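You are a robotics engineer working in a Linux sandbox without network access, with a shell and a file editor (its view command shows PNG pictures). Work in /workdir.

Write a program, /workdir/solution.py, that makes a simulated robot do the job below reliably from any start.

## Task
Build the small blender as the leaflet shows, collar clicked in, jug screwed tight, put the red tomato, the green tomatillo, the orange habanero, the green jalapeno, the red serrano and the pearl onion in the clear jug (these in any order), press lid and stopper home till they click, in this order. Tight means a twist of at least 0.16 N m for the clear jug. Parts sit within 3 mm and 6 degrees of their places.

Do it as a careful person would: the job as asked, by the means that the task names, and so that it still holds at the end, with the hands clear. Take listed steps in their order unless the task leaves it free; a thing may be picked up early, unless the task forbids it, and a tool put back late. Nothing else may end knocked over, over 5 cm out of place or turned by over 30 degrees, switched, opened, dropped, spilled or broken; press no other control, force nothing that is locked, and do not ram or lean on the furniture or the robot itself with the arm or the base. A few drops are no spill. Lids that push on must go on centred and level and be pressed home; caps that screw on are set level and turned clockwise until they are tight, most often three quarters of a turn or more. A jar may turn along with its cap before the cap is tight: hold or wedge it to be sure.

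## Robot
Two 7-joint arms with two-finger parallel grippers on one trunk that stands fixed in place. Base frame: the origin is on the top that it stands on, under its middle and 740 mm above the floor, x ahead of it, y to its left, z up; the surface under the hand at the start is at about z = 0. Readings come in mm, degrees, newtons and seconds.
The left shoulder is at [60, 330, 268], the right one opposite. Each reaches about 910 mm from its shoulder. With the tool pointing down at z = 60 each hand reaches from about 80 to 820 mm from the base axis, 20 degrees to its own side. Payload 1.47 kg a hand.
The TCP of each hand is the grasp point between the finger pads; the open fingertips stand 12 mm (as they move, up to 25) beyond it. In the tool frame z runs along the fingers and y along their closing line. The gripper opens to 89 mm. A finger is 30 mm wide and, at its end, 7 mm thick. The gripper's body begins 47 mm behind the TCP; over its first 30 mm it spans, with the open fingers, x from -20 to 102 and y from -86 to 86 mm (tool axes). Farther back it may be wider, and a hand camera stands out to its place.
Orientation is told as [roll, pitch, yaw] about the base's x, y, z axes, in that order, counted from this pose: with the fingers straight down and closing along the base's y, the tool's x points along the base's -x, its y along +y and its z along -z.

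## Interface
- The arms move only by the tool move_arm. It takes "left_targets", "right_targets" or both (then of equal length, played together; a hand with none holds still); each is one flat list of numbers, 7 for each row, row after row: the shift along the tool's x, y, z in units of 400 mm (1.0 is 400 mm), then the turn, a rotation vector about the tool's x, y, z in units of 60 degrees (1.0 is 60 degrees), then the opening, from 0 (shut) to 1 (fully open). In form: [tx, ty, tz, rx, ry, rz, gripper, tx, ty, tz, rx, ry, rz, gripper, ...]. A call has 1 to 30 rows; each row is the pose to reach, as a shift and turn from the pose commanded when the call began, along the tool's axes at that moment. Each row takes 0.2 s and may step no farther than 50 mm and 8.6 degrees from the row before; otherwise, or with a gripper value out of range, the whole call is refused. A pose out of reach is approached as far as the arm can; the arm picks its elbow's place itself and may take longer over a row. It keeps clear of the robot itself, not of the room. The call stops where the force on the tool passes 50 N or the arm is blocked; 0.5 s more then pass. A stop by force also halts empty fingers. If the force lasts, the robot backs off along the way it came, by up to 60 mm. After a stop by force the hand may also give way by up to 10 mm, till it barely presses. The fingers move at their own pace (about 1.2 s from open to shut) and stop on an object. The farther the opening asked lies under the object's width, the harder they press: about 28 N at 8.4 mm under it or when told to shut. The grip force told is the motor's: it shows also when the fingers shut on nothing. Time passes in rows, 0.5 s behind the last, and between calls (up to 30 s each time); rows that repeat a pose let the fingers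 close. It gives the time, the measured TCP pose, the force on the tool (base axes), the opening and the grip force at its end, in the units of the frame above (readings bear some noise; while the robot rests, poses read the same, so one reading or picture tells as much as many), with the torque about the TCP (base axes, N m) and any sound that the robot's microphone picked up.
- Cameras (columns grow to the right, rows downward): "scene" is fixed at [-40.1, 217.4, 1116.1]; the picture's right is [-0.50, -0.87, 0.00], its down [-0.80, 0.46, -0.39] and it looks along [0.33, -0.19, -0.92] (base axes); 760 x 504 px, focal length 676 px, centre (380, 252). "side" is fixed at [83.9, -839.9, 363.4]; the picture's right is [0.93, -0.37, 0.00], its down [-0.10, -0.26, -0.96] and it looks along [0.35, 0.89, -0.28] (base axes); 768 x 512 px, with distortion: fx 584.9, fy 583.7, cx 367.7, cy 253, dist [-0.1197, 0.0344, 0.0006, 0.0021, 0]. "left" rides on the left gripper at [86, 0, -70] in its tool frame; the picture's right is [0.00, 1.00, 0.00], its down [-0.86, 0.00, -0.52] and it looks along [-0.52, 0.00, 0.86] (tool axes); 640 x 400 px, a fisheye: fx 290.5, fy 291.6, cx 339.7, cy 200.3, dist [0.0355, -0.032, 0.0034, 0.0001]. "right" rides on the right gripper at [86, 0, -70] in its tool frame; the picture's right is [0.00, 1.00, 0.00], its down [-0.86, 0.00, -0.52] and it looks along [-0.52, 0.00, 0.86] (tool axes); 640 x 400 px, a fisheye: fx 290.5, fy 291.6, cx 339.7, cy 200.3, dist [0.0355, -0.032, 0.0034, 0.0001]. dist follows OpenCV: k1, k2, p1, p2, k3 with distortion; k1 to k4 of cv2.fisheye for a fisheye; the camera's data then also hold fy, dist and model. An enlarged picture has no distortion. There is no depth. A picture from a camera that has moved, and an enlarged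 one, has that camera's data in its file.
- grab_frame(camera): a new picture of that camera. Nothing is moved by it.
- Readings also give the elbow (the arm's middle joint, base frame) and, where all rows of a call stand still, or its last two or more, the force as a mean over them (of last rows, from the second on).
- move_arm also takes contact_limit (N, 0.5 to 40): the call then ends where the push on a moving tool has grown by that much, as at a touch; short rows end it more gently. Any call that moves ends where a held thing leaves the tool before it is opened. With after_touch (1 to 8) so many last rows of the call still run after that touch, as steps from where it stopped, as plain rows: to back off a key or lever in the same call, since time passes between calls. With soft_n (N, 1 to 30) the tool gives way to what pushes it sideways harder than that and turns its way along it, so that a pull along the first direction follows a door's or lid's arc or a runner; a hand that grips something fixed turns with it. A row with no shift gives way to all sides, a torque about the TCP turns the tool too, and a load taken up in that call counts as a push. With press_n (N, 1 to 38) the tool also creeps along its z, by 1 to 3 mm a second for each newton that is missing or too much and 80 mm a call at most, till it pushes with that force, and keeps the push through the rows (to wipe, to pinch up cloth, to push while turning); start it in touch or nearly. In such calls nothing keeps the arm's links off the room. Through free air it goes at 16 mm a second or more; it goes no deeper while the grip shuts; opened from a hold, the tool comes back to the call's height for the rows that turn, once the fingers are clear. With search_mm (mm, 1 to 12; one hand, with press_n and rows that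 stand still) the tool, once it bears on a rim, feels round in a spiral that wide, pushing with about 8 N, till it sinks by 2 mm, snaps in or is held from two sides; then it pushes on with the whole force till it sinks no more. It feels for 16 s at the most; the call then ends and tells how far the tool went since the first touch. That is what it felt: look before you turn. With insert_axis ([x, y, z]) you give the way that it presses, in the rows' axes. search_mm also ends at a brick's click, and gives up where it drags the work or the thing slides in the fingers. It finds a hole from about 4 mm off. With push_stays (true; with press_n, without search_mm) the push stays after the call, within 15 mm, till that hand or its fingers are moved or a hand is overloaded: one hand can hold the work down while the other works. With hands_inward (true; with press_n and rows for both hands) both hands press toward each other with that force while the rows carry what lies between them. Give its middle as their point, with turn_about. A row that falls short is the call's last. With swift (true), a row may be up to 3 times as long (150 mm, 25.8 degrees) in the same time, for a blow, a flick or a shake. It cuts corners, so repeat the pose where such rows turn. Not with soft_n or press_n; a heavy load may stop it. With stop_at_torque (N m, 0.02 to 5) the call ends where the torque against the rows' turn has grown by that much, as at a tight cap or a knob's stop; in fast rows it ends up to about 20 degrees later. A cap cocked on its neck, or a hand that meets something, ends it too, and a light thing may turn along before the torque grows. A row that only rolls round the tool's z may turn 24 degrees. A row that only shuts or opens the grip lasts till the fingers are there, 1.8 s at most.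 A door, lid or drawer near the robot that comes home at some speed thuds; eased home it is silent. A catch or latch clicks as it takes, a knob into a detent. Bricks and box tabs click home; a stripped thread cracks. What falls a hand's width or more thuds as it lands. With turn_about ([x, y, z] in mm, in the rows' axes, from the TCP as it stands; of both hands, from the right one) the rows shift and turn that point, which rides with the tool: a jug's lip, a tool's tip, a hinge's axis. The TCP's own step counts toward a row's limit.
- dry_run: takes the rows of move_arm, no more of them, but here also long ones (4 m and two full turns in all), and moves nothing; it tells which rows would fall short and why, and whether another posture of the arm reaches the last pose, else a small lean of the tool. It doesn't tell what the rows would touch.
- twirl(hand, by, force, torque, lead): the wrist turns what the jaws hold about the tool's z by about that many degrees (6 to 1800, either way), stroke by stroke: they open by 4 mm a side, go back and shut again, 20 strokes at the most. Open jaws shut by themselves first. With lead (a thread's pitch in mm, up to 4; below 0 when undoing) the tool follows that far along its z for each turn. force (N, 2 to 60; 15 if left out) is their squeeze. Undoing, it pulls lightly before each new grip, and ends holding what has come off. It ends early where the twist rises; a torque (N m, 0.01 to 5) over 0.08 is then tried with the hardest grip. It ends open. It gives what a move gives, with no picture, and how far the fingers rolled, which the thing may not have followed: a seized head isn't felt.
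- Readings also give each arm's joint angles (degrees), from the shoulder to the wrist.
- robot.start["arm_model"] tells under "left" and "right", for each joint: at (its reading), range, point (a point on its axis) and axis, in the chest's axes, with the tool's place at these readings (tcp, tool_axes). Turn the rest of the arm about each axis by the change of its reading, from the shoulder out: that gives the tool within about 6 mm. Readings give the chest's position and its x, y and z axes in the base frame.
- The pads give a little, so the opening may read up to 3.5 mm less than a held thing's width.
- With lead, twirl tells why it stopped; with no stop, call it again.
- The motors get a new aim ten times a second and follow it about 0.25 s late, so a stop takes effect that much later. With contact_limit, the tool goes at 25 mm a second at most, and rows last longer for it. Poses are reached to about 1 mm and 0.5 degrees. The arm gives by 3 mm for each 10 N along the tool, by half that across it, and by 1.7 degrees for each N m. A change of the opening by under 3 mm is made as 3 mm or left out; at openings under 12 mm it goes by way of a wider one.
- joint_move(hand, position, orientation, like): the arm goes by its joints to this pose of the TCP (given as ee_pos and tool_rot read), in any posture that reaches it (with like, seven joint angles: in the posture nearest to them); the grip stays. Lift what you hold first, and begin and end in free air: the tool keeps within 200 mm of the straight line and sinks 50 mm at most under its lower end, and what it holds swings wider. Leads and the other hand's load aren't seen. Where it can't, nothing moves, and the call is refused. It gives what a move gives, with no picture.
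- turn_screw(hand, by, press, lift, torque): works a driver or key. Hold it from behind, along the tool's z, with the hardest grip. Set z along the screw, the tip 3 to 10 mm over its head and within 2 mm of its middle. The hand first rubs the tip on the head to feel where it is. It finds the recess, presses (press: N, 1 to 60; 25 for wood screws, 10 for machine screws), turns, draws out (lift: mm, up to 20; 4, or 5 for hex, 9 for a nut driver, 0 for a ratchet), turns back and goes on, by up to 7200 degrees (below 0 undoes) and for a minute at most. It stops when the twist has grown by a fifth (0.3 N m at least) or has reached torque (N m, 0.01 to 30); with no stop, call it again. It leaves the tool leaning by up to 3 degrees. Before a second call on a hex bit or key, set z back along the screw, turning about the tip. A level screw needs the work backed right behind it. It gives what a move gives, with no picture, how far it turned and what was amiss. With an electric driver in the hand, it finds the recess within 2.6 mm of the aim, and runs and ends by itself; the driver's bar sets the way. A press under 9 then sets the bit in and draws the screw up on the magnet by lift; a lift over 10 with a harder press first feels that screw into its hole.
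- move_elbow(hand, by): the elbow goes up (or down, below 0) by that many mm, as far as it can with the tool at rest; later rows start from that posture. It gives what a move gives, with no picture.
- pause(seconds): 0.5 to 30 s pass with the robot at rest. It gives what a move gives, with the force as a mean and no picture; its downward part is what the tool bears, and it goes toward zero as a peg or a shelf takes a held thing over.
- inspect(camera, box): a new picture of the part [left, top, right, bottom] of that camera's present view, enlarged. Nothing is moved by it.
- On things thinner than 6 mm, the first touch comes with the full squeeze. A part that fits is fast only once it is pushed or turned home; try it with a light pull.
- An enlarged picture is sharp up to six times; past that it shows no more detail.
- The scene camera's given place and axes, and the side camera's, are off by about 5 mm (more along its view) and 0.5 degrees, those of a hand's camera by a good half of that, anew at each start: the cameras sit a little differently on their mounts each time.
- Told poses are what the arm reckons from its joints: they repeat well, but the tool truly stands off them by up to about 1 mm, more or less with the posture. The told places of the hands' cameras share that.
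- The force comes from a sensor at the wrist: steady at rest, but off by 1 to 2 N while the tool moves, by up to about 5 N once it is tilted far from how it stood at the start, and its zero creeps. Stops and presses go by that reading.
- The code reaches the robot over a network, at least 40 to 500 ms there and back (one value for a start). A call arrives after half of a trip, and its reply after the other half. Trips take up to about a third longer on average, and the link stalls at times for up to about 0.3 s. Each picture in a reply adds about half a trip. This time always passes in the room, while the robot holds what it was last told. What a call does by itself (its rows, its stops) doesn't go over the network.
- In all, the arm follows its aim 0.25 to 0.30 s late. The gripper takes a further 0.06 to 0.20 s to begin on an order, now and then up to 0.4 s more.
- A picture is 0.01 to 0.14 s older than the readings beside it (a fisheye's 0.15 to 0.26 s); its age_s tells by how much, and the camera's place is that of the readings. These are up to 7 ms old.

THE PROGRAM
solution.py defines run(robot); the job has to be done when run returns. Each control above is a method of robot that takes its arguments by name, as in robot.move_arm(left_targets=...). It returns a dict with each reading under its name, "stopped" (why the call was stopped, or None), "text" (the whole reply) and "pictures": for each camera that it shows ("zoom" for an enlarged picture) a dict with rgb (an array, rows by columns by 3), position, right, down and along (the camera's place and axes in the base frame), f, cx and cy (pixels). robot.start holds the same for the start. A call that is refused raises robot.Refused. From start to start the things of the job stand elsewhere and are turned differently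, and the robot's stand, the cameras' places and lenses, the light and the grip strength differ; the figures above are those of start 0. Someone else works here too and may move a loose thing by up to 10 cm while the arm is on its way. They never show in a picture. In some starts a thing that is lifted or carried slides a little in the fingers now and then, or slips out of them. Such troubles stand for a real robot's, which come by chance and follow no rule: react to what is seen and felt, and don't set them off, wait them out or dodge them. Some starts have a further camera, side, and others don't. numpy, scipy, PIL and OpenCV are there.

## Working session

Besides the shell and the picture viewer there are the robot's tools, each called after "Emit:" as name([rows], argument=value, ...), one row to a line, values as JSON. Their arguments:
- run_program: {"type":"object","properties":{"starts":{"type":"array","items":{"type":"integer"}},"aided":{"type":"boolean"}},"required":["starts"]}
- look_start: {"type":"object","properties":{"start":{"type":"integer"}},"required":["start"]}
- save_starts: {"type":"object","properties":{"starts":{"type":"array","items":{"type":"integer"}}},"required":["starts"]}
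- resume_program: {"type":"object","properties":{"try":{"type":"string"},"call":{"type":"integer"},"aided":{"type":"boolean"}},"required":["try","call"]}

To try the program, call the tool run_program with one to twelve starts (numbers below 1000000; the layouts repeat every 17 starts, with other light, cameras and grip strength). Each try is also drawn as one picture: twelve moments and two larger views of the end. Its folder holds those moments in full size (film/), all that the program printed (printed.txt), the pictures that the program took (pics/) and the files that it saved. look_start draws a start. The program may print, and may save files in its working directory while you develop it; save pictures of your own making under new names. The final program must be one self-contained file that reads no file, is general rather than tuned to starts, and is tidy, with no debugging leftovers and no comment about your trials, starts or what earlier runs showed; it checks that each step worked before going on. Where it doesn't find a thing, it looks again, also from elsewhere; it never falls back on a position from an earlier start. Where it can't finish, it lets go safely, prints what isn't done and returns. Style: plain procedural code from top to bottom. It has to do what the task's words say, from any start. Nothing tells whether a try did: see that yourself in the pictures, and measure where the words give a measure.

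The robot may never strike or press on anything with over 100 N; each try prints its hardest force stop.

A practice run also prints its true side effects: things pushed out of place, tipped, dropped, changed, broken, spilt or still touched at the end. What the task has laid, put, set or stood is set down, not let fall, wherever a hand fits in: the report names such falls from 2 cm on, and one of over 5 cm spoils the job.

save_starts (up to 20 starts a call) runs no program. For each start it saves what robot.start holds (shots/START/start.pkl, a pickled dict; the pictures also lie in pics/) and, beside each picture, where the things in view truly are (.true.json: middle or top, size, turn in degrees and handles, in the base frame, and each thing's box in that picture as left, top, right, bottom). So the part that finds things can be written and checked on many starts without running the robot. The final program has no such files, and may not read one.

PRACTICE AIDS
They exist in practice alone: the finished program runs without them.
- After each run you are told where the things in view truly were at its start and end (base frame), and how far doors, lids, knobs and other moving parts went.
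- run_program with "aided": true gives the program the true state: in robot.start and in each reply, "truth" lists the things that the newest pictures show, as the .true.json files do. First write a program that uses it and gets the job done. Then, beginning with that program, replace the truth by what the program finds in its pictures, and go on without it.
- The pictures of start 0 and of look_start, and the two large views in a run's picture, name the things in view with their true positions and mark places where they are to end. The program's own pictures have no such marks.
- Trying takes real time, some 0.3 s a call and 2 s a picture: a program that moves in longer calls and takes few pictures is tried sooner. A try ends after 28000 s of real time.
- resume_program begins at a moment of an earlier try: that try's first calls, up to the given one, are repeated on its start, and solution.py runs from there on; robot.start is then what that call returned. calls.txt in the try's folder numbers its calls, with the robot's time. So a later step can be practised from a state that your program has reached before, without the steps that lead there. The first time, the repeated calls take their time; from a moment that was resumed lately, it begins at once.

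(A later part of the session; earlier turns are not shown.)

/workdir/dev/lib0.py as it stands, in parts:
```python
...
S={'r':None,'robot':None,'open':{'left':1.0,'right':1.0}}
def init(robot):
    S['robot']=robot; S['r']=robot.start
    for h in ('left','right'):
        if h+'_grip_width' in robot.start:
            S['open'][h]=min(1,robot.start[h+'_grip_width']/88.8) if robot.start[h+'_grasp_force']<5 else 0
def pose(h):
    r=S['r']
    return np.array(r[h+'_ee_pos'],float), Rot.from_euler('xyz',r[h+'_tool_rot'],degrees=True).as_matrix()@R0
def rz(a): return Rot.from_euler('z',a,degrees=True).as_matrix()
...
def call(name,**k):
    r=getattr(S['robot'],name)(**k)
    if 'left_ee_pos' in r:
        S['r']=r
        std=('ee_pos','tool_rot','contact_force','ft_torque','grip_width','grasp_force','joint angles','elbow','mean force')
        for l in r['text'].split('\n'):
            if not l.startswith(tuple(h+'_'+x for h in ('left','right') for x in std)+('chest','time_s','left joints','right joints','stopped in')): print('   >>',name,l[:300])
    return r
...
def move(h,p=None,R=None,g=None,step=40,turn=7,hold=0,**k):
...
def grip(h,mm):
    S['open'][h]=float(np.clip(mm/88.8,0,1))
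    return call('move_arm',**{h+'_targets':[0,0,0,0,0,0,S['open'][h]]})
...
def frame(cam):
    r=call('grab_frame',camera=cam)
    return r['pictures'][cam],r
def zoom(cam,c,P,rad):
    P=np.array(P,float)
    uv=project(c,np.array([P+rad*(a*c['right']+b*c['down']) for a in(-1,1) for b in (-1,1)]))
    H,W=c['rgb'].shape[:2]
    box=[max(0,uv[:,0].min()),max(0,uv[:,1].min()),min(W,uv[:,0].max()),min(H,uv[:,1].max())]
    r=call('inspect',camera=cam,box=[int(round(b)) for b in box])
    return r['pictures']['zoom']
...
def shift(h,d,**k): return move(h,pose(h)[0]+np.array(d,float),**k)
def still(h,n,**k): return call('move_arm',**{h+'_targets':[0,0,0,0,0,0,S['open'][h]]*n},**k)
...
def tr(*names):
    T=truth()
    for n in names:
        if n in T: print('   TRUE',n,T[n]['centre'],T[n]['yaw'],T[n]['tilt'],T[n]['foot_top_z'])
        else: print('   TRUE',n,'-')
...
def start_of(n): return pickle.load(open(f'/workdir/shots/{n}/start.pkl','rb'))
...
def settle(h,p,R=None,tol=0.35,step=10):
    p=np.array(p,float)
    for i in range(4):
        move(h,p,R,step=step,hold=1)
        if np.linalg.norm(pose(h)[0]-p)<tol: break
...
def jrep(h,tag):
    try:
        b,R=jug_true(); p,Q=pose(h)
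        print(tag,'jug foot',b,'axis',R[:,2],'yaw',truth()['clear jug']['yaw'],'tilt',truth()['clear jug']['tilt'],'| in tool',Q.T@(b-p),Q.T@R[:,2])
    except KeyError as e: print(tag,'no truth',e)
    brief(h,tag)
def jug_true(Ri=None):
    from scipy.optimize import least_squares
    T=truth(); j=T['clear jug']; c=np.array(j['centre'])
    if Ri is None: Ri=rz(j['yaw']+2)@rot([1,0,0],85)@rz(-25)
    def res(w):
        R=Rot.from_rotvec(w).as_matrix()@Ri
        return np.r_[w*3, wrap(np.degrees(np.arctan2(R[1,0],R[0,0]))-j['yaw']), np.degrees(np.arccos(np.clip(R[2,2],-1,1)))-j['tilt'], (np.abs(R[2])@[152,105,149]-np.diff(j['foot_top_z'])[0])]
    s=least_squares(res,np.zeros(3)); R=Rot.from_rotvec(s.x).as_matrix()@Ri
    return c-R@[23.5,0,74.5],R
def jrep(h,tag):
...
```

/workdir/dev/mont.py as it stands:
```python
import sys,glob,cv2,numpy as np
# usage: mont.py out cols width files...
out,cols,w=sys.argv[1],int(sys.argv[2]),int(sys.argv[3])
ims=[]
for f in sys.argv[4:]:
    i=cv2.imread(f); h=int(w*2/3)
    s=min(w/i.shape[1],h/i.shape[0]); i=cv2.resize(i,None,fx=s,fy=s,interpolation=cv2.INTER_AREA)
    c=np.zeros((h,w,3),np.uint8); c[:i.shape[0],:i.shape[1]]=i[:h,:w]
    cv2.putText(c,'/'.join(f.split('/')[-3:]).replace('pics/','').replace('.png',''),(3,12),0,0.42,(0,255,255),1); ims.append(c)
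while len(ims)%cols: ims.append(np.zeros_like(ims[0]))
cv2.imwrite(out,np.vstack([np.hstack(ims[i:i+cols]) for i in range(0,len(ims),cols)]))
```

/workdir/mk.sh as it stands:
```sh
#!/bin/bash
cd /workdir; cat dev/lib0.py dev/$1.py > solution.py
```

Emit:
resume_program(try="019_start1", call=98, aided=true)

```text
start 1: the program ran to its end; ended at 168 s after 19 calls; force stops 0; side effects: mini jug is still touched; picture: runs/021_start1/film.png
truly, at the start (base frame, mm): teal motor unit middle [402.0, -176.0, 52.0], turned 10.0 degrees; steel rotor middle [468.0, 58.0, 27.0], turned 179.0 degrees; red gasket middle [295.0, 72.0, 18.0], turned -89.0 degrees; black jug collar middle [203.0, 32.0, 10.0], turned -56.0 degrees; clear jug middle [456.0, 194.0, 44.0], turned -78.0 degrees; red tomato middle [264.0, -424.0, 26.0], turned 103.0 degrees; mini jug top [494.0, 225.0, 50.0], turned -78.0 degrees; green tomatillo middle [232.0, -488.0, 23.0], turned 103.0 degrees; orange habanero middle [326.0, -455.0, 23.0], turned 103.0 degrees; green jalapeno middle [399.0, -491.0, 16.0], turned 161.0 degrees; red serrano middle [368.0, -555.0, 14.0], turned 142.0 degrees; pearl onion middle [295.0, -519.0, 24.0], turned 63.0 degrees; teal jug lid middle [214.0, -603.0, 22.0], turned -117.0 degrees; black lid stopper middle [339.0, -644.0, 20.0], turned -117.0 degrees; blender leaflet middle [630.0, -158.0, 133.0], turned -90.0 degrees; yellow prep board middle [376.0, 88.0, 10.0], turned -89.0 degrees
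truly, at the end (base frame, mm): teal motor unit middle [402.0, -176.0, 52.0], turned 10.0 degrees; steel rotor middle [402.0, -174.0, 105.0], turned -121.0 degrees; red gasket middle [401.0, -174.0, 105.0], turned -57.0 degrees; black jug collar middle [402.0, -173.0, 102.0], turned 9.0 degrees; clear jug middle [375.0, 173.0, 173.0], turned -103.0 degrees; red tomato middle [264.0, -424.0, 26.0], turned 103.0 degrees; mini jug top [380.0, 194.0, 129.0], turned -103.0 degrees; green tomatillo middle [232.0, -488.0, 23.0], turned 103.0 degrees; orange habanero middle [326.0, -455.0, 23.0], turned 103.0 degrees; green jalapeno middle [399.0, -491.0, 16.0], turned 161.0 degrees; red serrano middle [368.0, -555.0, 14.0], turned 142.0 degrees; pearl onion middle [295.0, -519.0, 24.0], turned 63.0 degrees; teal jug lid middle [214.0, -603.0, 22.0], turned -117.0 degrees; black lid stopper middle [339.0, -644.0, 20.0], turned -117.0 degrees; striped tortilla cloth middle [330.0, 358.0, 18.0], its own corners [[436.0, 322.0, 4.0], [384.0, 402.0, 7.0], [282.0, 331.0, 8.0], [367.0, 354.0, 22.0]], 19% lying open; yellow prep board middle [376.0, 88.0, 10.0], turned -89.0 degrees
[524.48 233.11  49.37] [[ 0.18  0.19 -0.96]
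 [-0.87 -0.43 -0.25]
 [-0.46  0.88  0.09]]
[372.77 242.67  63.03] [0.7397831040645424, 40.01872196051719, -171.37631189581327]
 t=147.3 left p=[326.6, 236.8, 225.0] r=[0.4, -0.1, -171.6] F=[0.1, 0.0, -0.4] T=[0.02, 0.03, 0.0] w=35.7 g=0.2 stop=
   >> move_arm left hand out of reach, approached as far as the arm can: row 6 (row 6: joint 4 at its end (1 is at the shoulder); short by 7.0 mm and 3.0 degrees)
pre jug foot [524.48 233.11  49.37] axis [-0.96 -0.25  0.09] yaw -78.0 tilt 85 | in tool [107.44  30.28 176.28] [-0.73  0.11 -0.67]
pre t=149.6 left p=[329.5, 235.8, 123.6] r=[0.5, 37.5, -171.4] F=[0.4, 0.4, -0.2] T=[-0.08, 0.05, -0.06] w=35.7 g=0.1 stop=
in jug foot [524.48 233.11  49.37] axis [-0.96 -0.25  0.09] yaw -78.0 tilt 85 | in tool [104.75  31.01 106.74] [-0.7   0.12 -0.7 ]
in t=154.1 left p=[372.8, 243.6, 63.9] r=[0.4, 39.9, -171.9] F=[0.3, 0.1, -0.3] T=[-0.04, 0.02, -0.04] w=35.7 g=0.1 stop=
grip jug foot [523.8  227.79  47.9 ] axis [-0.97 -0.22  0.09] yaw -80.0 tilt 85 | in tool [102.87  36.46 106.91] [-0.71  0.08 -0.7 ]
grip t=156.4 left p=[372.7, 243.6, 64.0] r=[0.4, 39.8, -171.8] F=[0.6, 0.8, -0.1] T=[-0.02, 0.06, 0.0] w=9.3 g=28.3 stop=
lift jug foot [522.81 227.76  78.15] axis [-0.97 -0.22  0.09] yaw -80.0 tilt 85 | in tool [102.19  36.09 106.69] [-0.71  0.08 -0.7 ]
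lift t=159.2 left p=[372.4, 243.6, 94.1] r=[0.7, 39.9, -171.7] F=[0.2, 0.2, -2.3] T=[0.04, 0.13, -0.05] w=9.3 g=27.6 stop=
lift jug foot [522.81 226.78 227.91] axis [-0.97 -0.22  0.09] yaw -80.0 tilt 85 | in tool [102.88  36.07 107.04] [-0.71  0.08 -0.7 ]
lift t=162.0 left p=[371.7, 242.7, 243.9] r=[0.8, 39.8, -171.7] F=[0.3, 0.1, -2.1] T=[0.06, 0.17, -0.05] w=9.3 g=27.7 stop=
x jug foot [522.81 226.78 227.91] axis [-0.97 -0.22  0.09] yaw -80.0 tilt 85 | in tool [102.88  36.07 107.04] [-0.71  0.08 -0.7 ]
x t=162.0 left p=[371.7, 242.7, 243.9] r=[0.8, 39.8, -171.7] F=[0.3, 0.1, -2.1] T=[0.06, 0.17, -0.05] w=9.3 g=27.7 stop=
upright jug foot [380.02 195.65  98.41] axis [0. 0. 1.] yaw -103.0 tilt 0 | in tool [102.34  35.53 107.22] [-0.7   0.08 -0.71]
upright t=167.0 left p=[372.7, 242.7, 243.2] r=[6.6, -44.8, -171.7] F=[0.0, 0.4, -2.2] T=[0.1, 0.02, 0.04] w=9.3 g=27.9 stop=
```

```bash
cd /workdir && ls runs/021_start1/pics/*.png; python3 dev/mont.py my/a.png 3 640 runs/021_start1/pics/1*_{left,zoom,side}.png; tail -3 runs/021_start1/calls.txt
```

```text
runs/021_start1/pics/130_scene.png
runs/021_start1/pics/134_left.png
runs/021_start1/pics/135_side.png
runs/021_start1/pics/138_left.png
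runs/021_start1/pics/139_zoom.png
runs/021_start1/pics/141_left.png
runs/021_start1/pics/142_zoom.png
runs/021_start1/pics/145_left.png
runs/021_start1/pics/148_left.png
runs/021_start1/pics/149_side.png
115 167.0 s move_arm
116 167.3 s grab_frame
117 167.7 s grab_frame
```

View /workdir/my/a.png

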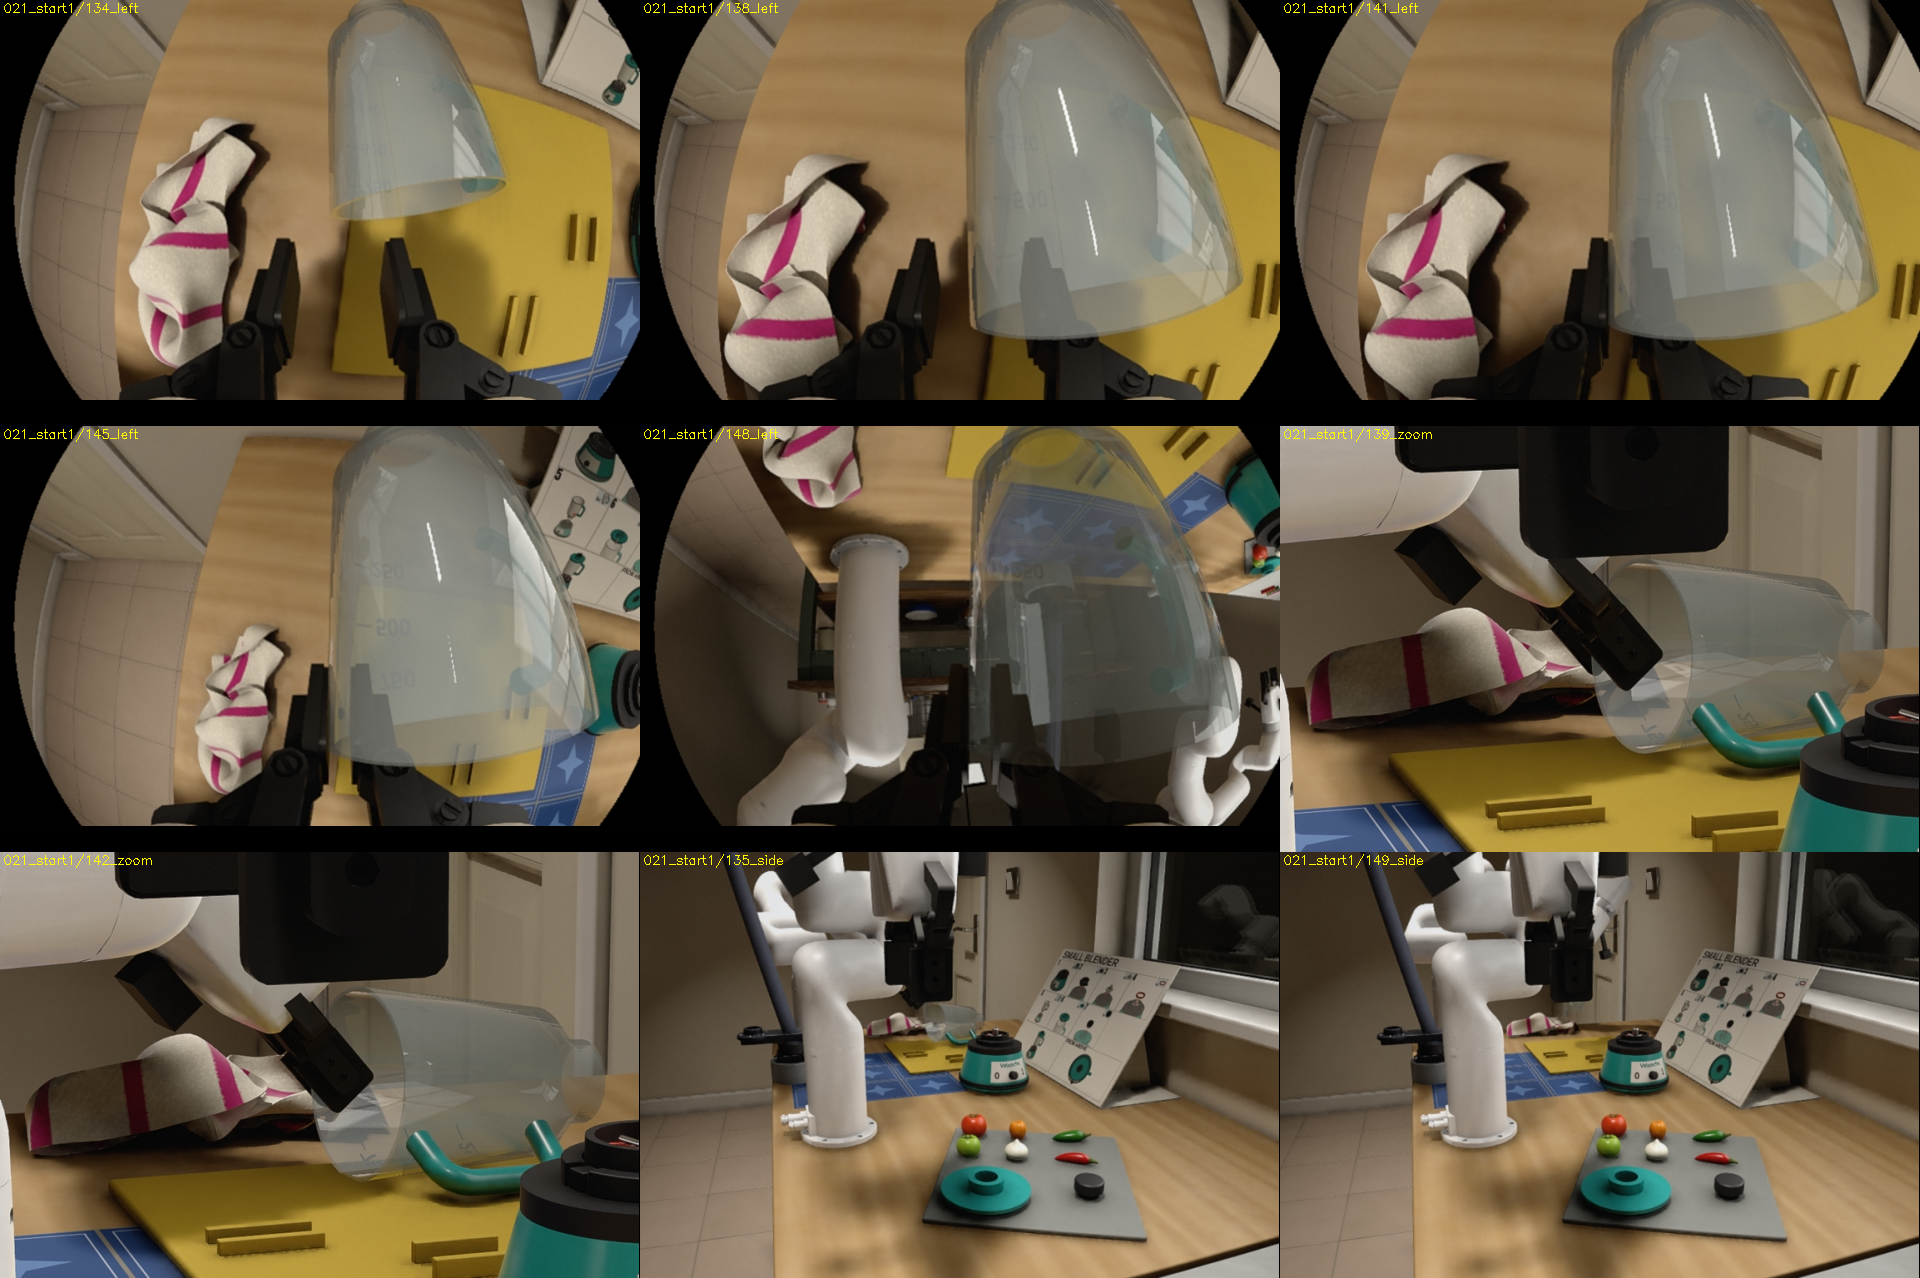

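```bash
cd /workdir && sed -i 's/return c-R@\[23.5,0,74.5\],R/return c-R@[22.7,0,75],R/' dev/lib0.py && cat > dev/e16.py <<'EOF'
def run(robot):
    init(robot); h='left'; side=start_of(1)['pictures']['side']
    M=np.array([401.6,-173,103])
    p,Q=pose(h); S['jin']=Q.T@rz(-103); S['open'][h]=0
    shift(h,[0,0,70],hold=1); b,J=jrep(h,'up'); p,Q=pose(h); o=Q.T@(b-p)
    R=rz(56)@Q
    move(h,M+[0,0,60]-R@o,R,step=30); jrep(h,'over')
    settle(h,M+[0,0,26]-R@o,R); jrep(h,'near'); zoom('side',side,M+[0,0,25],55); frame('left')
    shift(h,[0,0,-28],step=2,contact_limit=2); jrep(h,'touch'); zoom('side',side,M+[0,0,25],55); tr('red gasket')
    still(h,3); jrep(h,'still')
EOF
./mk.sh e16
```

```text
(no output)
```

Emit:
resume_program(try="021_start1", call=115, aided=true)

```text
start 1: the program ran to its end; ended at 183 s after 11 calls; force stops 0; side effects: mini jug is still touched; picture: runs/022_start1/film.png
truly, at the start (base frame, mm): teal motor unit middle [402.0, -176.0, 52.0], turned 10.0 degrees; steel rotor middle [468.0, 58.0, 27.0], turned 179.0 degrees; red gasket middle [295.0, 72.0, 18.0], turned -89.0 degrees; black jug collar middle [203.0, 32.0, 10.0], turned -56.0 degrees; clear jug middle [456.0, 194.0, 44.0], turned -78.0 degrees; red tomato middle [264.0, -424.0, 26.0], turned 103.0 degrees; mini jug top [494.0, 225.0, 50.0], turned -78.0 degrees; green tomatillo middle [232.0, -488.0, 23.0], turned 103.0 degrees; orange habanero middle [326.0, -455.0, 23.0], turned 103.0 degrees; green jalapeno middle [399.0, -491.0, 16.0], turned 161.0 degrees; red serrano middle [368.0, -555.0, 14.0], turned 142.0 degrees; pearl onion middle [295.0, -519.0, 24.0], turned 63.0 degrees; teal jug lid middle [214.0, -603.0, 22.0],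 turned -117.0 degrees; black lid stopper middle [339.0, -644.0, 20.0], turned -117.0 degrees; blender leaflet middle [630.0, -158.0, 133.0], turned -90.0 degrees; yellow prep board middle [376.0, 88.0, 10.0], turned -89.0 degrees
truly, at the end (base frame, mm): teal motor unit middle [402.0, -176.0, 52.0], turned 10.0 degrees; steel rotor middle [402.0, -174.0, 105.0], turned -121.0 degrees; red gasket middle [401.0, -174.0, 105.0], turned -57.0 degrees; black jug collar middle [402.0, -173.0, 102.0], turned 9.0 degrees; clear jug middle [418.0, -189.0, 187.0], turned -47.0 degrees; red tomato middle [264.0, -424.0, 26.0], turned 103.0 degrees; mini jug top [403.0, -173.0, 143.0], turned -47.0 degrees; green tomatillo middle [232.0, -488.0, 23.0], turned 103.0 degrees; orange habanero middle [326.0, -455.0, 23.0], turned 103.0 degrees; green jalapeno middle [399.0, -491.0, 16.0], turned 161.0 degrees; red serrano middle [368.0, -555.0, 14.0], turned 142.0 degrees; pearl onion middle [295.0, -519.0, 24.0], turned 63.0 degrees; teal jug lid middle [214.0, -603.0, 22.0], turned -117.0 degrees; black lid stopper middle [339.0, -644.0, 20.0], turned -117.0 degrees; blender leaflet middle [630.0, -158.0, 133.0], turned -90.0 degrees; yellow prep board middle [376.0, 88.0, 10.0], turned -89.0 degrees
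up jug foot [378.97 195.46 168.09] axis [ 0. -0.  1.] yaw -103.0 tilt 0 | in tool [102.52  35.64 107.98] [-0.7   0.09 -0.71]
up t=168.4 left p=[372.1, 242.6, 313.6] r=[6.5, -44.8, -171.7] F=[0.0, 0.1, -2.3] T=[0.12, 0.01, 0.02] w=9.3 g=28.1 stop=
over jug foot [ 402.88 -173.48  162.91] axis [-0.  0.  1.] yaw -47.0 tilt 0 | in tool [102.79  37.13 107.72] [-0.71  0.08 -0.7 ]
over t=172.1 left p=[358.7, -152.1, 308.3] r=[6.5, -45.1, -115.5] F=[0.3, 0.7, -2.0] T=[-0.06, 0.11, -0.03] w=9.3 g=28.1 stop=
near jug foot [ 402.46 -172.03  129.09] axis [ 0. -0.  1.] yaw -47.0 tilt 0 | in tool [103.01  35.76 107.22] [-0.71  0.08 -0.7 ]
near t=177.5 left p=[359.2, -152.0, 274.4] r=[6.5, -44.9, -115.6] F=[0.0, 0.2, -2.1] T=[0.0, 0.09, -0.01] w=9.3 g=28.2 stop=
touch jug foot [ 402.16 -172.32  112.09] axis [ 0. -0.  1.] yaw -47.0 tilt 0 | in tool [102.49  35.21 107.56] [-0.71  0.09 -0.7 ]
touch t=181.2 left p=[359.3, -151.8, 257.2] r=[6.7, -44.9, -115.7] F=[-0.2, 0.5, -0.4] T=[-0.07, 0.03, -0.02] w=9.3 g=27.6 stop=stopped in row 11 (left hand): the force on the tool changed by as much as was asked; the 
   TRUE red gasket [401.0, -174.0, 105.0] -57.0 8 [98.0, 111.0]
still jug foot [ 402.16 -172.32  112.09] axis [ 0. -0.  1.] yaw -47.0 tilt 0 | in tool [102.49  35.21 107.56] [-0.71  0.09 -0.7 ]
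still t=182.9 left p=[359.3, -151.8, 257.2] r=[6.7, -44.9, -115.7] F=[-0.3, 0.4, -0.5] T=[-0.05, 0.05, -0.02] w=9.3 g=27.5 stop=
```

```bash
cd /workdir && python3 dev/mont.py my/a.png 3 640 runs/022_start1/pics/1*_{left,zoom}.png; tail -3 runs/022_start1/calls.txt
```

```text
124 181.2 s move_arm
125 181.4 s inspect
126 182.9 s move_arm
```

View /workdir/my/a.png

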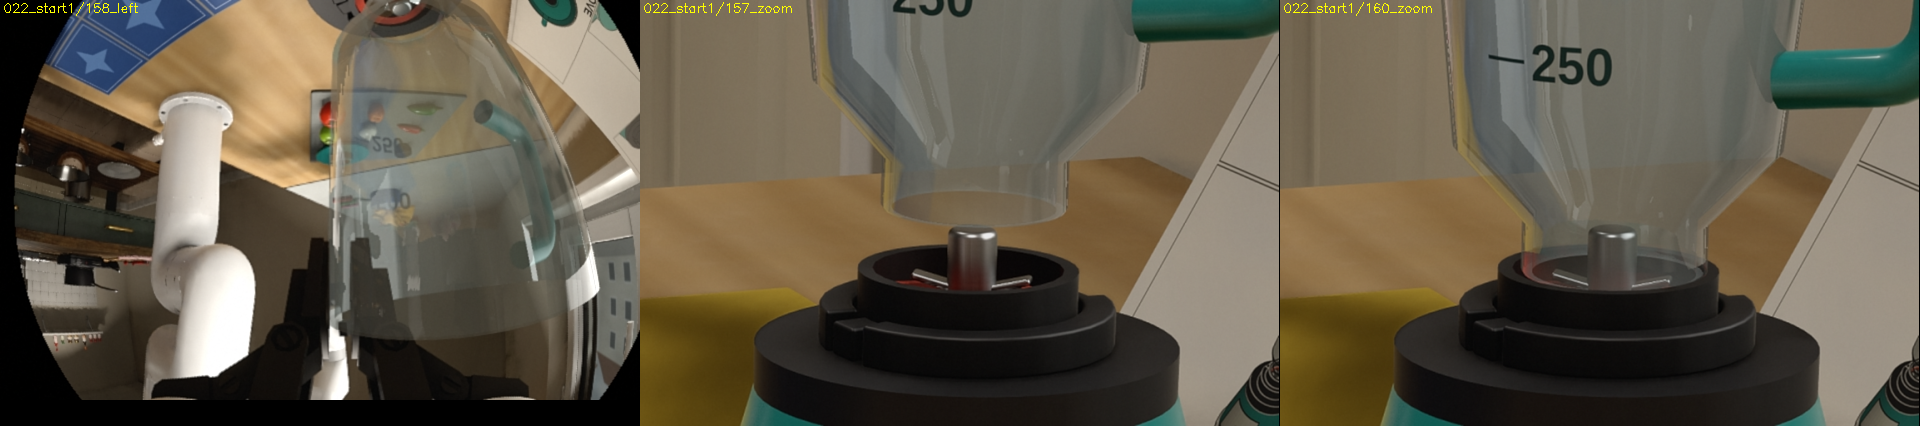

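```bash
cd /workdir && cat > dev/e17.py <<'EOF'
def run(robot):
    init(robot); h='left'; side=start_of(1)['pictures']['side']
    M=np.array([401.6,-173,103])
    p,Q=pose(h); S['jin']=Q.T@rz(-47); S['open'][h]=0
    c=p.copy(); s=0
    for k in range(8):
        p,Q=pose(h); rows=[]
        for i in range(12):
            s+=1; r=0.5+s/12*0.6; a=s*np.pi/6
            d=np.r_[c[:2]+r*np.array([np.cos(a),np.sin(a)])-p[:2],0]
            rows+=list(Q.T@d/400)+[0,0,0,0]
        call('move_arm',left_targets=[float(x) for x in rows],press_n=2,insert_axis=[float(x) for x in Q.T@[0,0,-1]]); jrep(h,f'sp{r:.1f}')
        if pose(h)[0][2]<c[2]-3: break
    zoom('side',side,M+[0,0,25],55); tr('red gasket')
    for f in (2,4):
        Q=pose(h)[1]; still(h,6,press_n=f,insert_axis=[float(x) for x in Q.T@[0,0,-1]]); jrep(h,f'press{f}'); tr('red gasket')
    zoom('side',side,M+[0,0,25],55)
EOF
./mk.sh e17
```

```text
(no output)
```

Emit:
resume_program(try="022_start1", call=126, aided=true)

```text
start 1: the program ran to its end; ended at 213 s after 12 calls; force stops 0; side effects: mini jug is still touched; picture: runs/023_start1/film.png
truly, at the start (base frame, mm): teal motor unit middle [402.0, -176.0, 52.0], turned 10.0 degrees; steel rotor middle [468.0, 58.0, 27.0], turned 179.0 degrees; red gasket middle [295.0, 72.0, 18.0], turned -89.0 degrees; black jug collar middle [203.0, 32.0, 10.0], turned -56.0 degrees; clear jug middle [456.0, 194.0, 44.0], turned -78.0 degrees; red tomato middle [264.0, -424.0, 26.0], turned 103.0 degrees; mini jug top [494.0, 225.0, 50.0], turned -78.0 degrees; green tomatillo middle [232.0, -488.0, 23.0], turned 103.0 degrees; orange habanero middle [326.0, -455.0, 23.0], turned 103.0 degrees; green jalapeno middle [399.0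, -491.0, 16.0], turned 161.0 degrees; red serrano middle [368.0, -555.0, 14.0], turned 142.0 degrees; pearl onion middle [295.0, -519.0, 24.0], turned 63.0 degrees; teal jug lid middle [214.0, -603.0, 22.0], turned -117.0 degrees; black lid stopper middle [339.0, -644.0, 20.0], turned -117.0 degrees; blender leaflet middle [630.0, -158.0, 133.0], turned -90.0 degrees; yellow prep board middle [376.0, 88.0, 10.0], turned -89.0 degrees
truly, at the end (base frame, mm): teal motor unit middle [404.0, -176.0, 53.0], turned 9.0 degrees; steel rotor middle [405.0, -173.0, 106.0], turned -122.0 degrees; red gasket middle [404.0, -173.0, 106.0], turned -58.0 degrees; black jug collar middle [405.0, -172.0, 103.0], turned 8.0 degrees; clear jug middle [422.0, -189.0, 185.0], turned -47.0 degrees; red tomato middle [264.0, -424.0, 26.0], turned 103.0 degrees; mini jug top [406.0, -173.0, 141.0], turned -47.0 degrees; green tomatillo middle [232.0, -488.0, 23.0], turned 103.0 degrees; orange habanero middle [326.0, -455.0, 23.0], turned 103.0 degrees; green jalapeno middle [399.0, -491.0, 16.0], turned 161.0 degrees; red serrano middle [368.0, -555.0, 14.0], turned 142.0 degrees; pearl onion middle [295.0, -519.0, 24.0], turned 63.0 degrees; teal jug lid middle [214.0, -603.0, 22.0], turned -117.0 degrees; black lid stopper middle [339.0, -644.0, 20.0], turned -117.0 degrees; blender leaflet middle [630.0, -158.0, 133.0], turned -90.0 degrees; yellow prep board middle [376.0, 88.0, 10.0], turned -89.0 degrees
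 1.] yaw -47.0 tilt 0 | in tool [102.8   35.38 107.33] [-0.71  0.08 -0.7 ]
sp1.7 t=189.3 left p=[360.6, -151.6, 257.3] r=[6.6, -45.0, -115.7] F=[-1.1, -0.3, 0.3] T=[-0.06, 0.08, -0.03] w=9.3 g=28.1 stop=
sp2.3 jug foot [ 404.16 -172.32  112.09] axis [ 0. -0.  1.] yaw -47.0 tilt 0 | in tool [102.62  36.12 107.86] [-0.71  0.08 -0.7 ]
sp2.3 t=192.6 left p=[361.0, -151.5, 257.6] r=[6.4, -44.9, -115.6] F=[0.2, -0.1, -2.3] T=[0.02, 0.12, -0.04] w=9.3 g=27.8 stop=
sp2.9 jug foot [ 402.88 -172.48  108.91] axis [-0.  0.  1.] yaw -47.0 tilt 0 | in tool [102.73  37.46 107.67] [-0.7   0.07 -0.71]
sp2.9 t=195.8 left p=[358.9, -152.0, 254.5] r=[6.0, -44.7, -115.5] F=[-5.8, 3.8, 1.2] T=[0.13, 0.13, 0.08] w=9.3 g=28.1 stop=
sp3.5 jug foot [ 402.95 -172.05  109.42] axis [ 0.02 -0.    1.  ] yaw -47.0 tilt 1 | in tool [103.04  35.1  107.55] [-0.7   0.09 -0.71]
sp3.5 t=199.0 left p=[362.1, -152.6, 255.6] r=[5.5, -44.9, -115.2] F=[-6.4, 3.1, -0.9] T=[0.01, 0.39, 0.02] w=8.7 g=27.3 stop=
sp4.1 jug foot [ 403.95 -172.06  109.42] axis [ 0.02 -0.    1.  ] yaw -47.0 tilt 1 | in tool [103.05  35.61 108.08] [-0.7   0.09 -0.7 ]
sp4.1 t=202.2 left p=[363.1, -151.7, 256.0] r=[5.4, -45.1, -115.1] F=[-6.4, 3.0, -0.5] T=[-0.02, 0.48, -0.04] w=9.3 g=28.1 stop=
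sp4.7 jug foot [ 403.95 -172.06  109.42] axis [ 0.02 -0.    1.  ] yaw -47.0 tilt 1 | in tool [102.69  35.28 108.25] [-0.7   0.09 -0.7 ]
sp4.7 t=205.4 left p=[363.9, -151.6, 256.0] r=[5.2, -45.1, -115.0] F=[-6.9, 3.3, 0.2] T=[-0.01, 0.47, -0.01] w=9.3 g=28.0 stop=
sp5.3 jug foot [ 404.29 -171.06  109.81] axis [ 0.03 -0.02  1.  ] yaw -47.0 tilt 2 | in tool [103.29  34.77 107.62] [-0.71  0.1  -0.7 ]
sp5.3 t=208.6 left p=[364.4, -151.6, 256.4] r=[5.2, -45.1, -115.0] F=[-6.6, 3.5, 0.3] T=[-0.02, 0.51, -0.01] w=9.3 g=27.6 stop=
   TRUE red gasket [403.0, -173.0, 106.0] -57.0 8 [100.0, 111.0]
press2 jug foot [ 404.29 -171.06  110.81] axis [ 0.03 -0.02  1.  ] yaw -47.0 tilt 2 | in tool [102.68  34.74 106.96] [-0.71  0.1  -0.7 ]
press2 t=211.0 left p=[364.5, -151.6, 256.5] r=[5.2, -45.1, -115.1] F=[-6.3, 3.5, 0.1] T=[-0.02, 0.49, -0.06] w=9.3 g=28.1 stop=
   TRUE red gasket [404.0, -173.0, 106.0] -58.0 8 [100.0, 111.0]
press4 jug foot [ 404.29 -171.06  110.81] axis [ 0.03 -0.02  1.  ] yaw -47.0 tilt 2 | in tool [102.75  34.58 106.86] [-0.71  0.1  -0.7 ]
press4 t=213.0 left p=[364.5, -152.0, 256.5] r=[5.2, -45.0, -115.1] F=[-7.5, 4.7, 2.5] T=[0.03, 0.46, -0.01] w=9.3 g=27.6 stop=
   TRUE red gasket [404.0, -173.0, 106.0] -58.0 7 [100.0, 111.0]
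```

```bash
cd /workdir && python3 dev/mont.py my/a.png 2 760 runs/023_start1/pics/1*_zoom.png; tail -13 runs/023_start1/calls.txt; head -4 runs/023_start1/printed.txt
cat > dev/e18.py <<'EOF'
def run(robot):
    init(robot); h='left'; side=start_of(1)['pictures']['side']
    M=np.array([401.6,-173,103])
    p,Q=pose(h); S['jin']=Q.T@rz(-47); S['open'][h]=0
    shift(h,[0,0,3],hold=1)
    settle(h,[357.6,-151.9,260],Q); jrep(h,'above')
    shift(h,[0,0,-14],step=1,contact_limit=2); jrep(h,'touch'); tr('red gasket','black jug collar')
    zoom('side',side,M+[0,0,15],45)
    for f in (2,4,7):
        Q=pose(h)[1]; still(h,6,press_n=f,insert_axis=[float(x) for x in Q.T@[0,0,-1]]); jrep(h,f'press{f}'); tr('red gasket')
    zoom('side',side,M+[0,0,15],45)
EOF
./mk.sh e18
```

```text
126 182.9 s move_arm
127 186.1 s move_arm
128 189.3 s move_arm
129 192.6 s move_arm
130 195.8 s move_arm
131 199.0 s move_arm
132 202.2 s move_arm
133 205.4 s move_arm
134 208.6 s move_arm
135 208.8 s inspect
136 211.0 s move_arm
137 213.0 s move_arm
138 213.2 s inspect
sp1.1 jug foot [ 403.16 -173.32  112.09] axis [ 0. -0.  1.] yaw -47.0 tilt 0 | in tool [102.    35.63 108.08] [-0.71  0.09 -0.7 ]
sp1.1 t=186.1 left p=[360.5, -152.1, 257.3] r=[6.5, -44.9, -115.6] F=[-1.0, 0.0, 0.5] T=[-0.01, 0.11, -0.07] w=9.3 g=27.9 stop=
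sp1.7 jug foot [ 403.46 -172.03  112.09] axis [ 0. -0.  1.] yaw -47.0 tilt 0 | in tool [102.8   35.38 107.33] [-0.71  0.08 -0.7 ]
sp1.7 t=189.3 left p=[360.6, -151.6, 257.3] r=[6.6, -45.0, -115.7] F=[-1.1, -0.3, 0.3] T=[-0.06, 0.08, -0.03] w=9.3 g=28.1 stop=
```

Emit:
resume_program(try="022_start1", call=126, aided=true)

```text
start 1: the program ran to its end; ended at 196 s after 9 calls; force stops 0; side effects: mini jug is still touched; picture: runs/024_start1/film.png
truly, at the start (base frame, mm): teal motor unit middle [402.0, -176.0, 52.0], turned 10.0 degrees; steel rotor middle [468.0, 58.0, 27.0], turned 179.0 degrees; red gasket middle [295.0, 72.0, 18.0], turned -89.0 degrees; black jug collar middle [203.0, 32.0, 10.0], turned -56.0 degrees; clear jug middle [456.0, 194.0, 44.0], turned -78.0 degrees; red tomato middle [264.0, -424.0, 26.0], turned 103.0 degrees; mini jug top [494.0, 225.0, 50.0], turned -78.0 degrees; green tomatillo middle [232.0, -488.0, 23.0], turned 103.0 degrees; orange habanero middle [326.0, -455.0, 23.0], turned 103.0 degrees; green jalapeno middle [399.0, -491.0, 16.0], turned 161.0 degrees; red serrano middle [368.0, -555.0, 14.0], turned 142.0 degrees; pearl onion middle [295.0, -519.0, 24.0], turned 63.0 degrees; teal jug lid middle [214.0, -603.0, 22.0], turned -117.0 degrees; black lid stopper middle [339.0, -644.0, 20.0], turned -117.0 degrees; blender leaflet middle [630.0, -158.0, 133.0], turned -90.0 degrees; yellow prep board middle [376.0, 88.0, 10.0], turned -89.0 degrees
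truly, at the end (base frame, mm): teal motor unit middle [402.0, -176.0, 52.0], turned 10.0 degrees; steel rotor middle [402.0, -174.0, 105.0], turned -121.0 degrees; red gasket middle [401.0, -173.0, 104.0], turned -57.0 degrees; black jug collar middle [402.0, -173.0, 102.0], turned 9.0 degrees; clear jug middle [417.0, -189.0, 184.0], turned -47.0 degrees; red tomato middle [264.0, -424.0, 26.0], turned 103.0 degrees; mini jug top [402.0, -173.0, 140.0], turned -47.0 degrees; green tomatillo middle [232.0, -488.0, 23.0], turned 103.0 degrees; orange habanero middle [326.0, -455.0, 23.0], turned 103.0 degrees; green jalapeno middle [399.0, -491.0, 16.0], turned 161.0 degrees; red serrano middle [368.0, -555.0, 14.0], turned 142.0 degrees; pearl onion middle [295.0, -519.0, 24.0], turned 63.0 degrees; teal jug lid middle [214.0, -603.0, 22.0], turned -117.0 degrees; black lid stopper middle [339.0, -644.0, 20.0], turned -117.0 degrees; blender leaflet middle [630.0, -158.0, 133.0], turned -90.0 degrees; yellow prep board middle [376.0, 88.0, 10.0], turned -89.0 degrees
above jug foot [ 401.52 -172.4   115.  ] axis [ 0. -0.  1.] yaw -47.0 tilt 0 | in tool [102.61  36.54 107.42] [-0.71  0.08 -0.7 ]
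above t=186.5 left p=[357.7, -151.7, 260.1] r=[6.5, -44.9, -115.6] F=[0.2, 0.2, -2.4] T=[-0.02, 0.12, -0.04] w=9.3 g=27.3 stop=
touch jug foot [ 400.52 -172.4   110.  ] axis [ 0. -0.  1.] yaw -47.0 tilt 0 | in tool [102.89  35.82 107.43] [-0.71  0.08 -0.7 ]
touch t=188.8 left p=[357.1, -152.1, 255.3] r=[6.6, -44.9, -115.6] F=[0.1, 0.5, -0.4] T=[0.0, 0.08, -0.03] w=9.3 g=28.1 stop=stopped in row 7 (left hand): the force on the tool changed by as much as was asked; the c
   TRUE red gasket [401.0, -174.0, 105.0] -57.0 8 [98.0, 111.0]
   TRUE black jug collar [402.0, -173.0, 102.0] 9.0 0 [92.0, 112.0]
press2 jug foot [ 401.52 -172.4   109.  ] axis [ 0. -0.  1.] yaw -47.0 tilt 0 | in tool [102.6   36.54 107.37] [-0.71  0.08 -0.7 ]
press2 t=191.2 left p=[357.5, -151.7, 254.0] r=[6.6, -44.9, -115.6] F=[1.1, 0.4, -2.6] T=[-0.04, 0.03, 0.01] w=9.3 g=27.8 stop=
   TRUE red gasket [401.0, -173.0, 104.0] -57.0 7 [99.0, 110.0]
press4 jug foot [ 401.52 -172.4   109.  ] axis [-0.  0.  1.] yaw -47.0 tilt 0 | in tool [102.63  36.45 107.42] [-0.71  0.08 -0.7 ]
press4 t=193.2 left p=[357.4, -151.7, 254.0] r=[6.7, -44.9, -115.6] F=[-0.2, 1.2, 2.1] T=[-0.02, 0.06, 0.03] w=9.3 g=28.1 stop=
   TRUE red gasket [401.0, -173.0, 104.0] -57.0 7 [99.0, 110.0]
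press7 jug foot [ 401.52 -172.4   109.  ] axis [-0. -0.  1.] yaw -47.0 tilt 0 | in tool [102.62  36.46 107.29] [-0.71  0.08 -0.7 ]
press7 t=195.2 left p=[357.4, -151.7, 253.9] r=[6.7, -44.9, -115.7] F=[-1.2, 2.4, 6.2] T=[0.04, 0.06, 0.06] w=9.3 g=27.8 stop=
   TRUE red gasket [401.0, -173.0, 104.0] -57.0 7 [99.0, 110.0]
```

View /workdir/my/a.png

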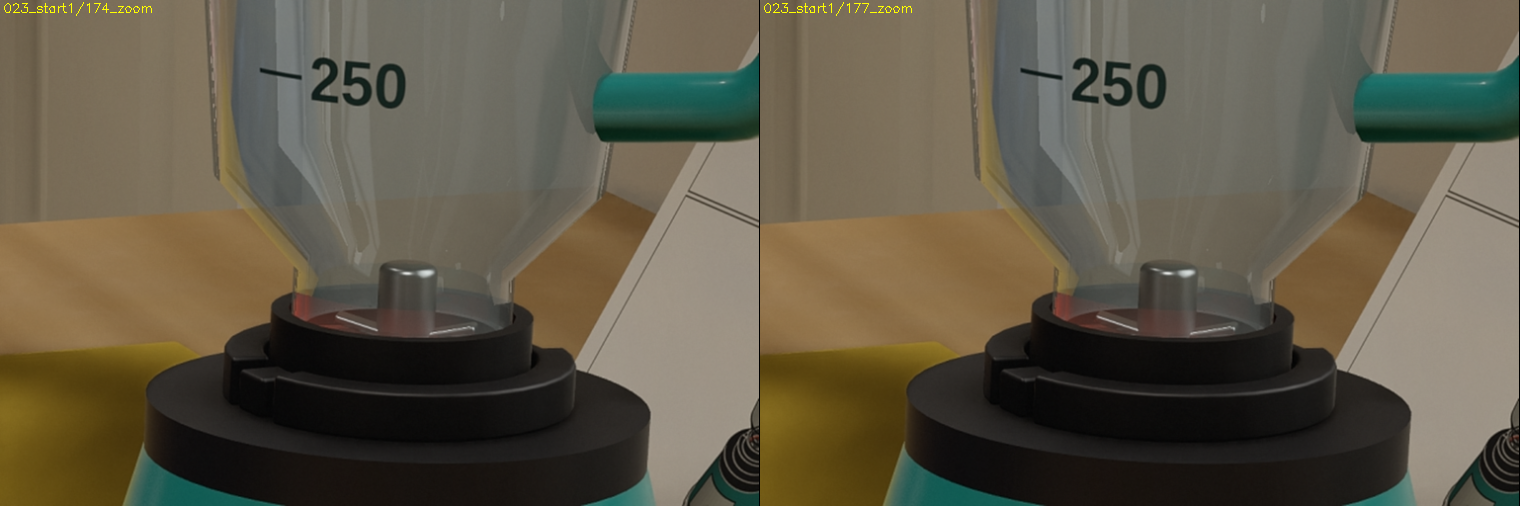

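```bash
cd /workdir && tail -4 runs/024_start1/calls.txt
cat >> dev/lib0.py <<'EOF'
def orbit(h,C,by,step=5,dz=0,hold=0,**k):
    p,Q=pose(h); n=int(np.ceil(abs(by)/step)); rows=[]
    for i in list(range(1,n+1))+[n]*hold:
        rows+=list(Q.T@[0,0,dz*i/n]/400)+list(Q.T@[0,0,by*i/n]/60)+[S['open'][h]]
    if 'press_n' in k: k['insert_axis']=[float(x) for x in Q.T@[0,0,-1]]
    return call('move_arm',**{h+'_targets':[float(x) for x in rows]},turn_about=[float(x) for x in Q.T@(np.array(C)-p)],**k)
def axtq(h,C):
    r=S['r']; return (np.array(r[h+'_ft_torque'])+np.cross((pose(h)[0]-C)/1000,r[h+'_contact_force']))
EOF
cat > dev/e19.py <<'EOF'
def run(robot):
    init(robot); h='left'; side=start_of(1)['pictures']['side']
    M=np.array([401.6,-173,112])
    p,Q=pose(h); S['jin']=Q.T@rz(-47); S['open'][h]=0
    for i in range(4):
        orbit(h,M,-15,step=3,hold=2,press_n=2,soft_n=2); jrep(h,f'turn{i}'); tr('red gasket','teal motor unit'); print('   tq',axtq(h,M))
    grip(h,30); jrep(h,'open'); still(h,5); jrep(h,'open'); zoom('side',side,M+[0,0,60],100)
    shift(h,pose(h)[1]@[0,0,-70]); jrep(h,'away')
EOF
./mk.sh e19
```

```text
132 191.2 s move_arm
133 193.2 s move_arm
134 195.2 s move_arm
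135 195.5 s inspect
```

Emit:
resume_program(try="024_start1", call=133, aided=true)

```text
start 1: the program ran to its end; ended at 207 s after 8 calls; force stops 0; side effects: none; picture: runs/025_start1/film.png
truly, at the start (base frame, mm): teal motor unit middle [402.0, -176.0, 52.0], turned 10.0 degrees; steel rotor middle [468.0, 58.0, 27.0], turned 179.0 degrees; red gasket middle [295.0, 72.0, 18.0], turned -89.0 degrees; black jug collar middle [203.0, 32.0, 10.0], turned -56.0 degrees; clear jug middle [456.0, 194.0, 44.0], turned -78.0 degrees; red tomato middle [264.0, -424.0, 26.0], turned 103.0 degrees; mini jug top [494.0, 225.0, 50.0], turned -78.0 degrees; green tomatillo middle [232.0, -488.0, 23.0], turned 103.0 degrees; orange habanero middle [326.0, -455.0, 23.0], turned 103.0 degrees; green jalapeno middle [399.0, -491.0, 16.0], turned 161.0 degrees; red serrano middle [368.0, -555.0, 14.0], turned 142.0 degrees; pearl onion middle [295.0, -519.0, 24.0], turned 63.0 degrees; teal jug lid middle [214.0, -603.0, 22.0], turned -117.0 degrees; black lid stopper middle [339.0, -644.0, 20.0], turned -117.0 degrees; blender leaflet middle [630.0, -158.0, 133.0], turned -90.0 degrees; yellow prep board middle [376.0, 88.0, 10.0], turned -89.0 degrees
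truly, at the end (base frame, mm): teal motor unit middle [402.0, -176.0, 52.0], turned 10.0 degrees; steel rotor middle [402.0, -174.0, 105.0], turned -121.0 degrees; red gasket middle [400.0, -173.0, 104.0], turned -57.0 degrees; black jug collar middle [402.0, -173.0, 102.0], turned 9.0 degrees; clear jug middle [398.0, -194.0, 183.0], turned -100.0 degrees; red tomato middle [264.0, -424.0, 26.0], turned 103.0 degrees; mini jug top [402.0, -173.0, 139.0], turned -100.0 degrees; green tomatillo middle [232.0, -488.0, 23.0], turned 103.0 degrees; orange habanero middle [326.0, -455.0, 23.0], turned 103.0 degrees; green jalapeno middle [399.0, -491.0, 16.0], turned 161.0 degrees; red serrano middle [368.0, -555.0, 14.0], turned 142.0 degrees; pearl onion middle [295.0, -519.0, 24.0], turned 63.0 degrees; teal jug lid middle [214.0, -603.0, 22.0], turned -117.0 degrees; black lid stopper middle [339.0, -644.0, 20.0], turned -117.0 degrees; blender leaflet middle [630.0, -158.0, 133.0], turned -90.0 degrees; yellow prep board middle [376.0, 88.0, 10.0], turned -89.0 degrees
.3 g=27.8 stop=
   TRUE red gasket [401.0, -173.0, 104.0] -57.0 6 [99.0, 110.0]
   TRUE teal motor unit [402.0, -176.0, 52.0] 10.0 0 [0.0, 103.0]
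   tq [ 0.    0.25 -0.01]
turn1 jug foot [ 401.89 -171.88  108.  ] axis [-0.  0.  1.] yaw -77.0 tilt 0 | in tool [103.34  36.04 107.6 ] [-0.71  0.08 -0.7 ]
turn1 t=197.7 left p=[374.1, -132.1, 253.6] r=[6.8, -44.9, -146.0] F=[-0.6, 1.9, 0.4] T=[0.22, 0.04, 0.07] w=9.3 g=27.8 stop=
   TRUE red gasket [401.0, -173.0, 104.0] -57.0 6 [99.0, 109.0]
   TRUE teal motor unit [402.0, -176.0, 52.0] 10.0 0 [0.0, 103.0]
   tq [-0.03 -0.03  0.04]
turn2 jug foot [ 401.99 -172.63  107.91] axis [-0.  0.  1.] yaw -92.0 tilt 0 | in tool [102.96  36.56 107.86] [-0.71  0.08 -0.7 ]
turn2 t=199.9 left p=[385.3, -125.9, 253.2] r=[7.1, -44.9, -161.0] F=[-0.4, 1.1, 0.2] T=[0.27, 0.07, 0.03] w=9.3 g=27.9 stop=
   TRUE red gasket [400.0, -173.0, 104.0] -57.0 6 [99.0, 109.0]
   TRUE teal motor unit [402.0, -176.0, 52.0] 10.0 0 [0.0, 103.0]
   tq [0.12 0.02 0.03]
   >> move_arm left hand out of reach, approached as far as the arm can: row 3 (row 3: joint 1 at its end (1 is at the shoulder); short by 1.0 mm and 1.0 degrees)
turn3 jug foot [ 402.1  -171.98  107.91] axis [-0.  0.  1.] yaw -100.0 tilt 0 | in tool [102.7   36.1  107.84] [-0.7   0.08 -0.71]
turn3 t=201.3 left p=[391.8, -124.1, 253.1] r=[7.0, -44.7, -168.8] F=[-1.1, 0.1, -0.1] T=[0.32, 0.15, 0.02] w=9.3 g=28.0 stop=
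   TRUE red gasket [400.0, -173.0, 104.0] -57.0 6 [99.0, 109.0]
   TRUE teal motor unit [402.0, -176.0, 52.0] 10.0 0 [0.0, 103.0]
   tq [ 0.3  -0.01  0.07]
open jug foot [ 401.94 -171.65  108.  ] axis [-0.  0.  1.] yaw -100.0 tilt 0 | in tool [102.51  35.81 108.01] [-0.7   0.09 -0.71]
open t=203.2 left p=[391.3, -124.1, 253.2] r=[7.0, -44.4, -168.9] F=[-0.1, 0.3, -0.4] T=[-0.02, 0.01, 0.03] w=30.3 g=0.0 stop=
open jug foot [ 401.94 -171.65  108.  ] axis [-0.  0.  1.] yaw -100.0 tilt 0 | in tool [102.51  35.81 108.01] [-0.7   0.09 -0.71]
open t=204.9 left p=[391.3, -124.1, 253.2] r=[7.0, -44.4, -168.9] F=[-0.1, 0.2, -0.3] T=[-0.01, 0.0, 0.03] w=30.3 g=0.1 stop=
   >> move_arm left hand out of reach, approached as far as the arm can: row 1 (row 1: joint 1 at its end (1 is at the shoulder); short by 33.0 mm and 0.0 degrees)
away jug foot [ 401.94 -171.65  108.  ] axis [0. 0. 1.] yaw -100.0 tilt 0 | in tool [102.93  34.32 108.41] [-0.71  0.09 -0.7 ]
away t=206.5 left p=[392.7, -124.0, 253.5] r=[7.7, -44.9, -169.4] F=[0.5, 0.5, -0.2] T=[-0.04, 0.05, 0.04] w=30.3 g=0.0 stop=
```

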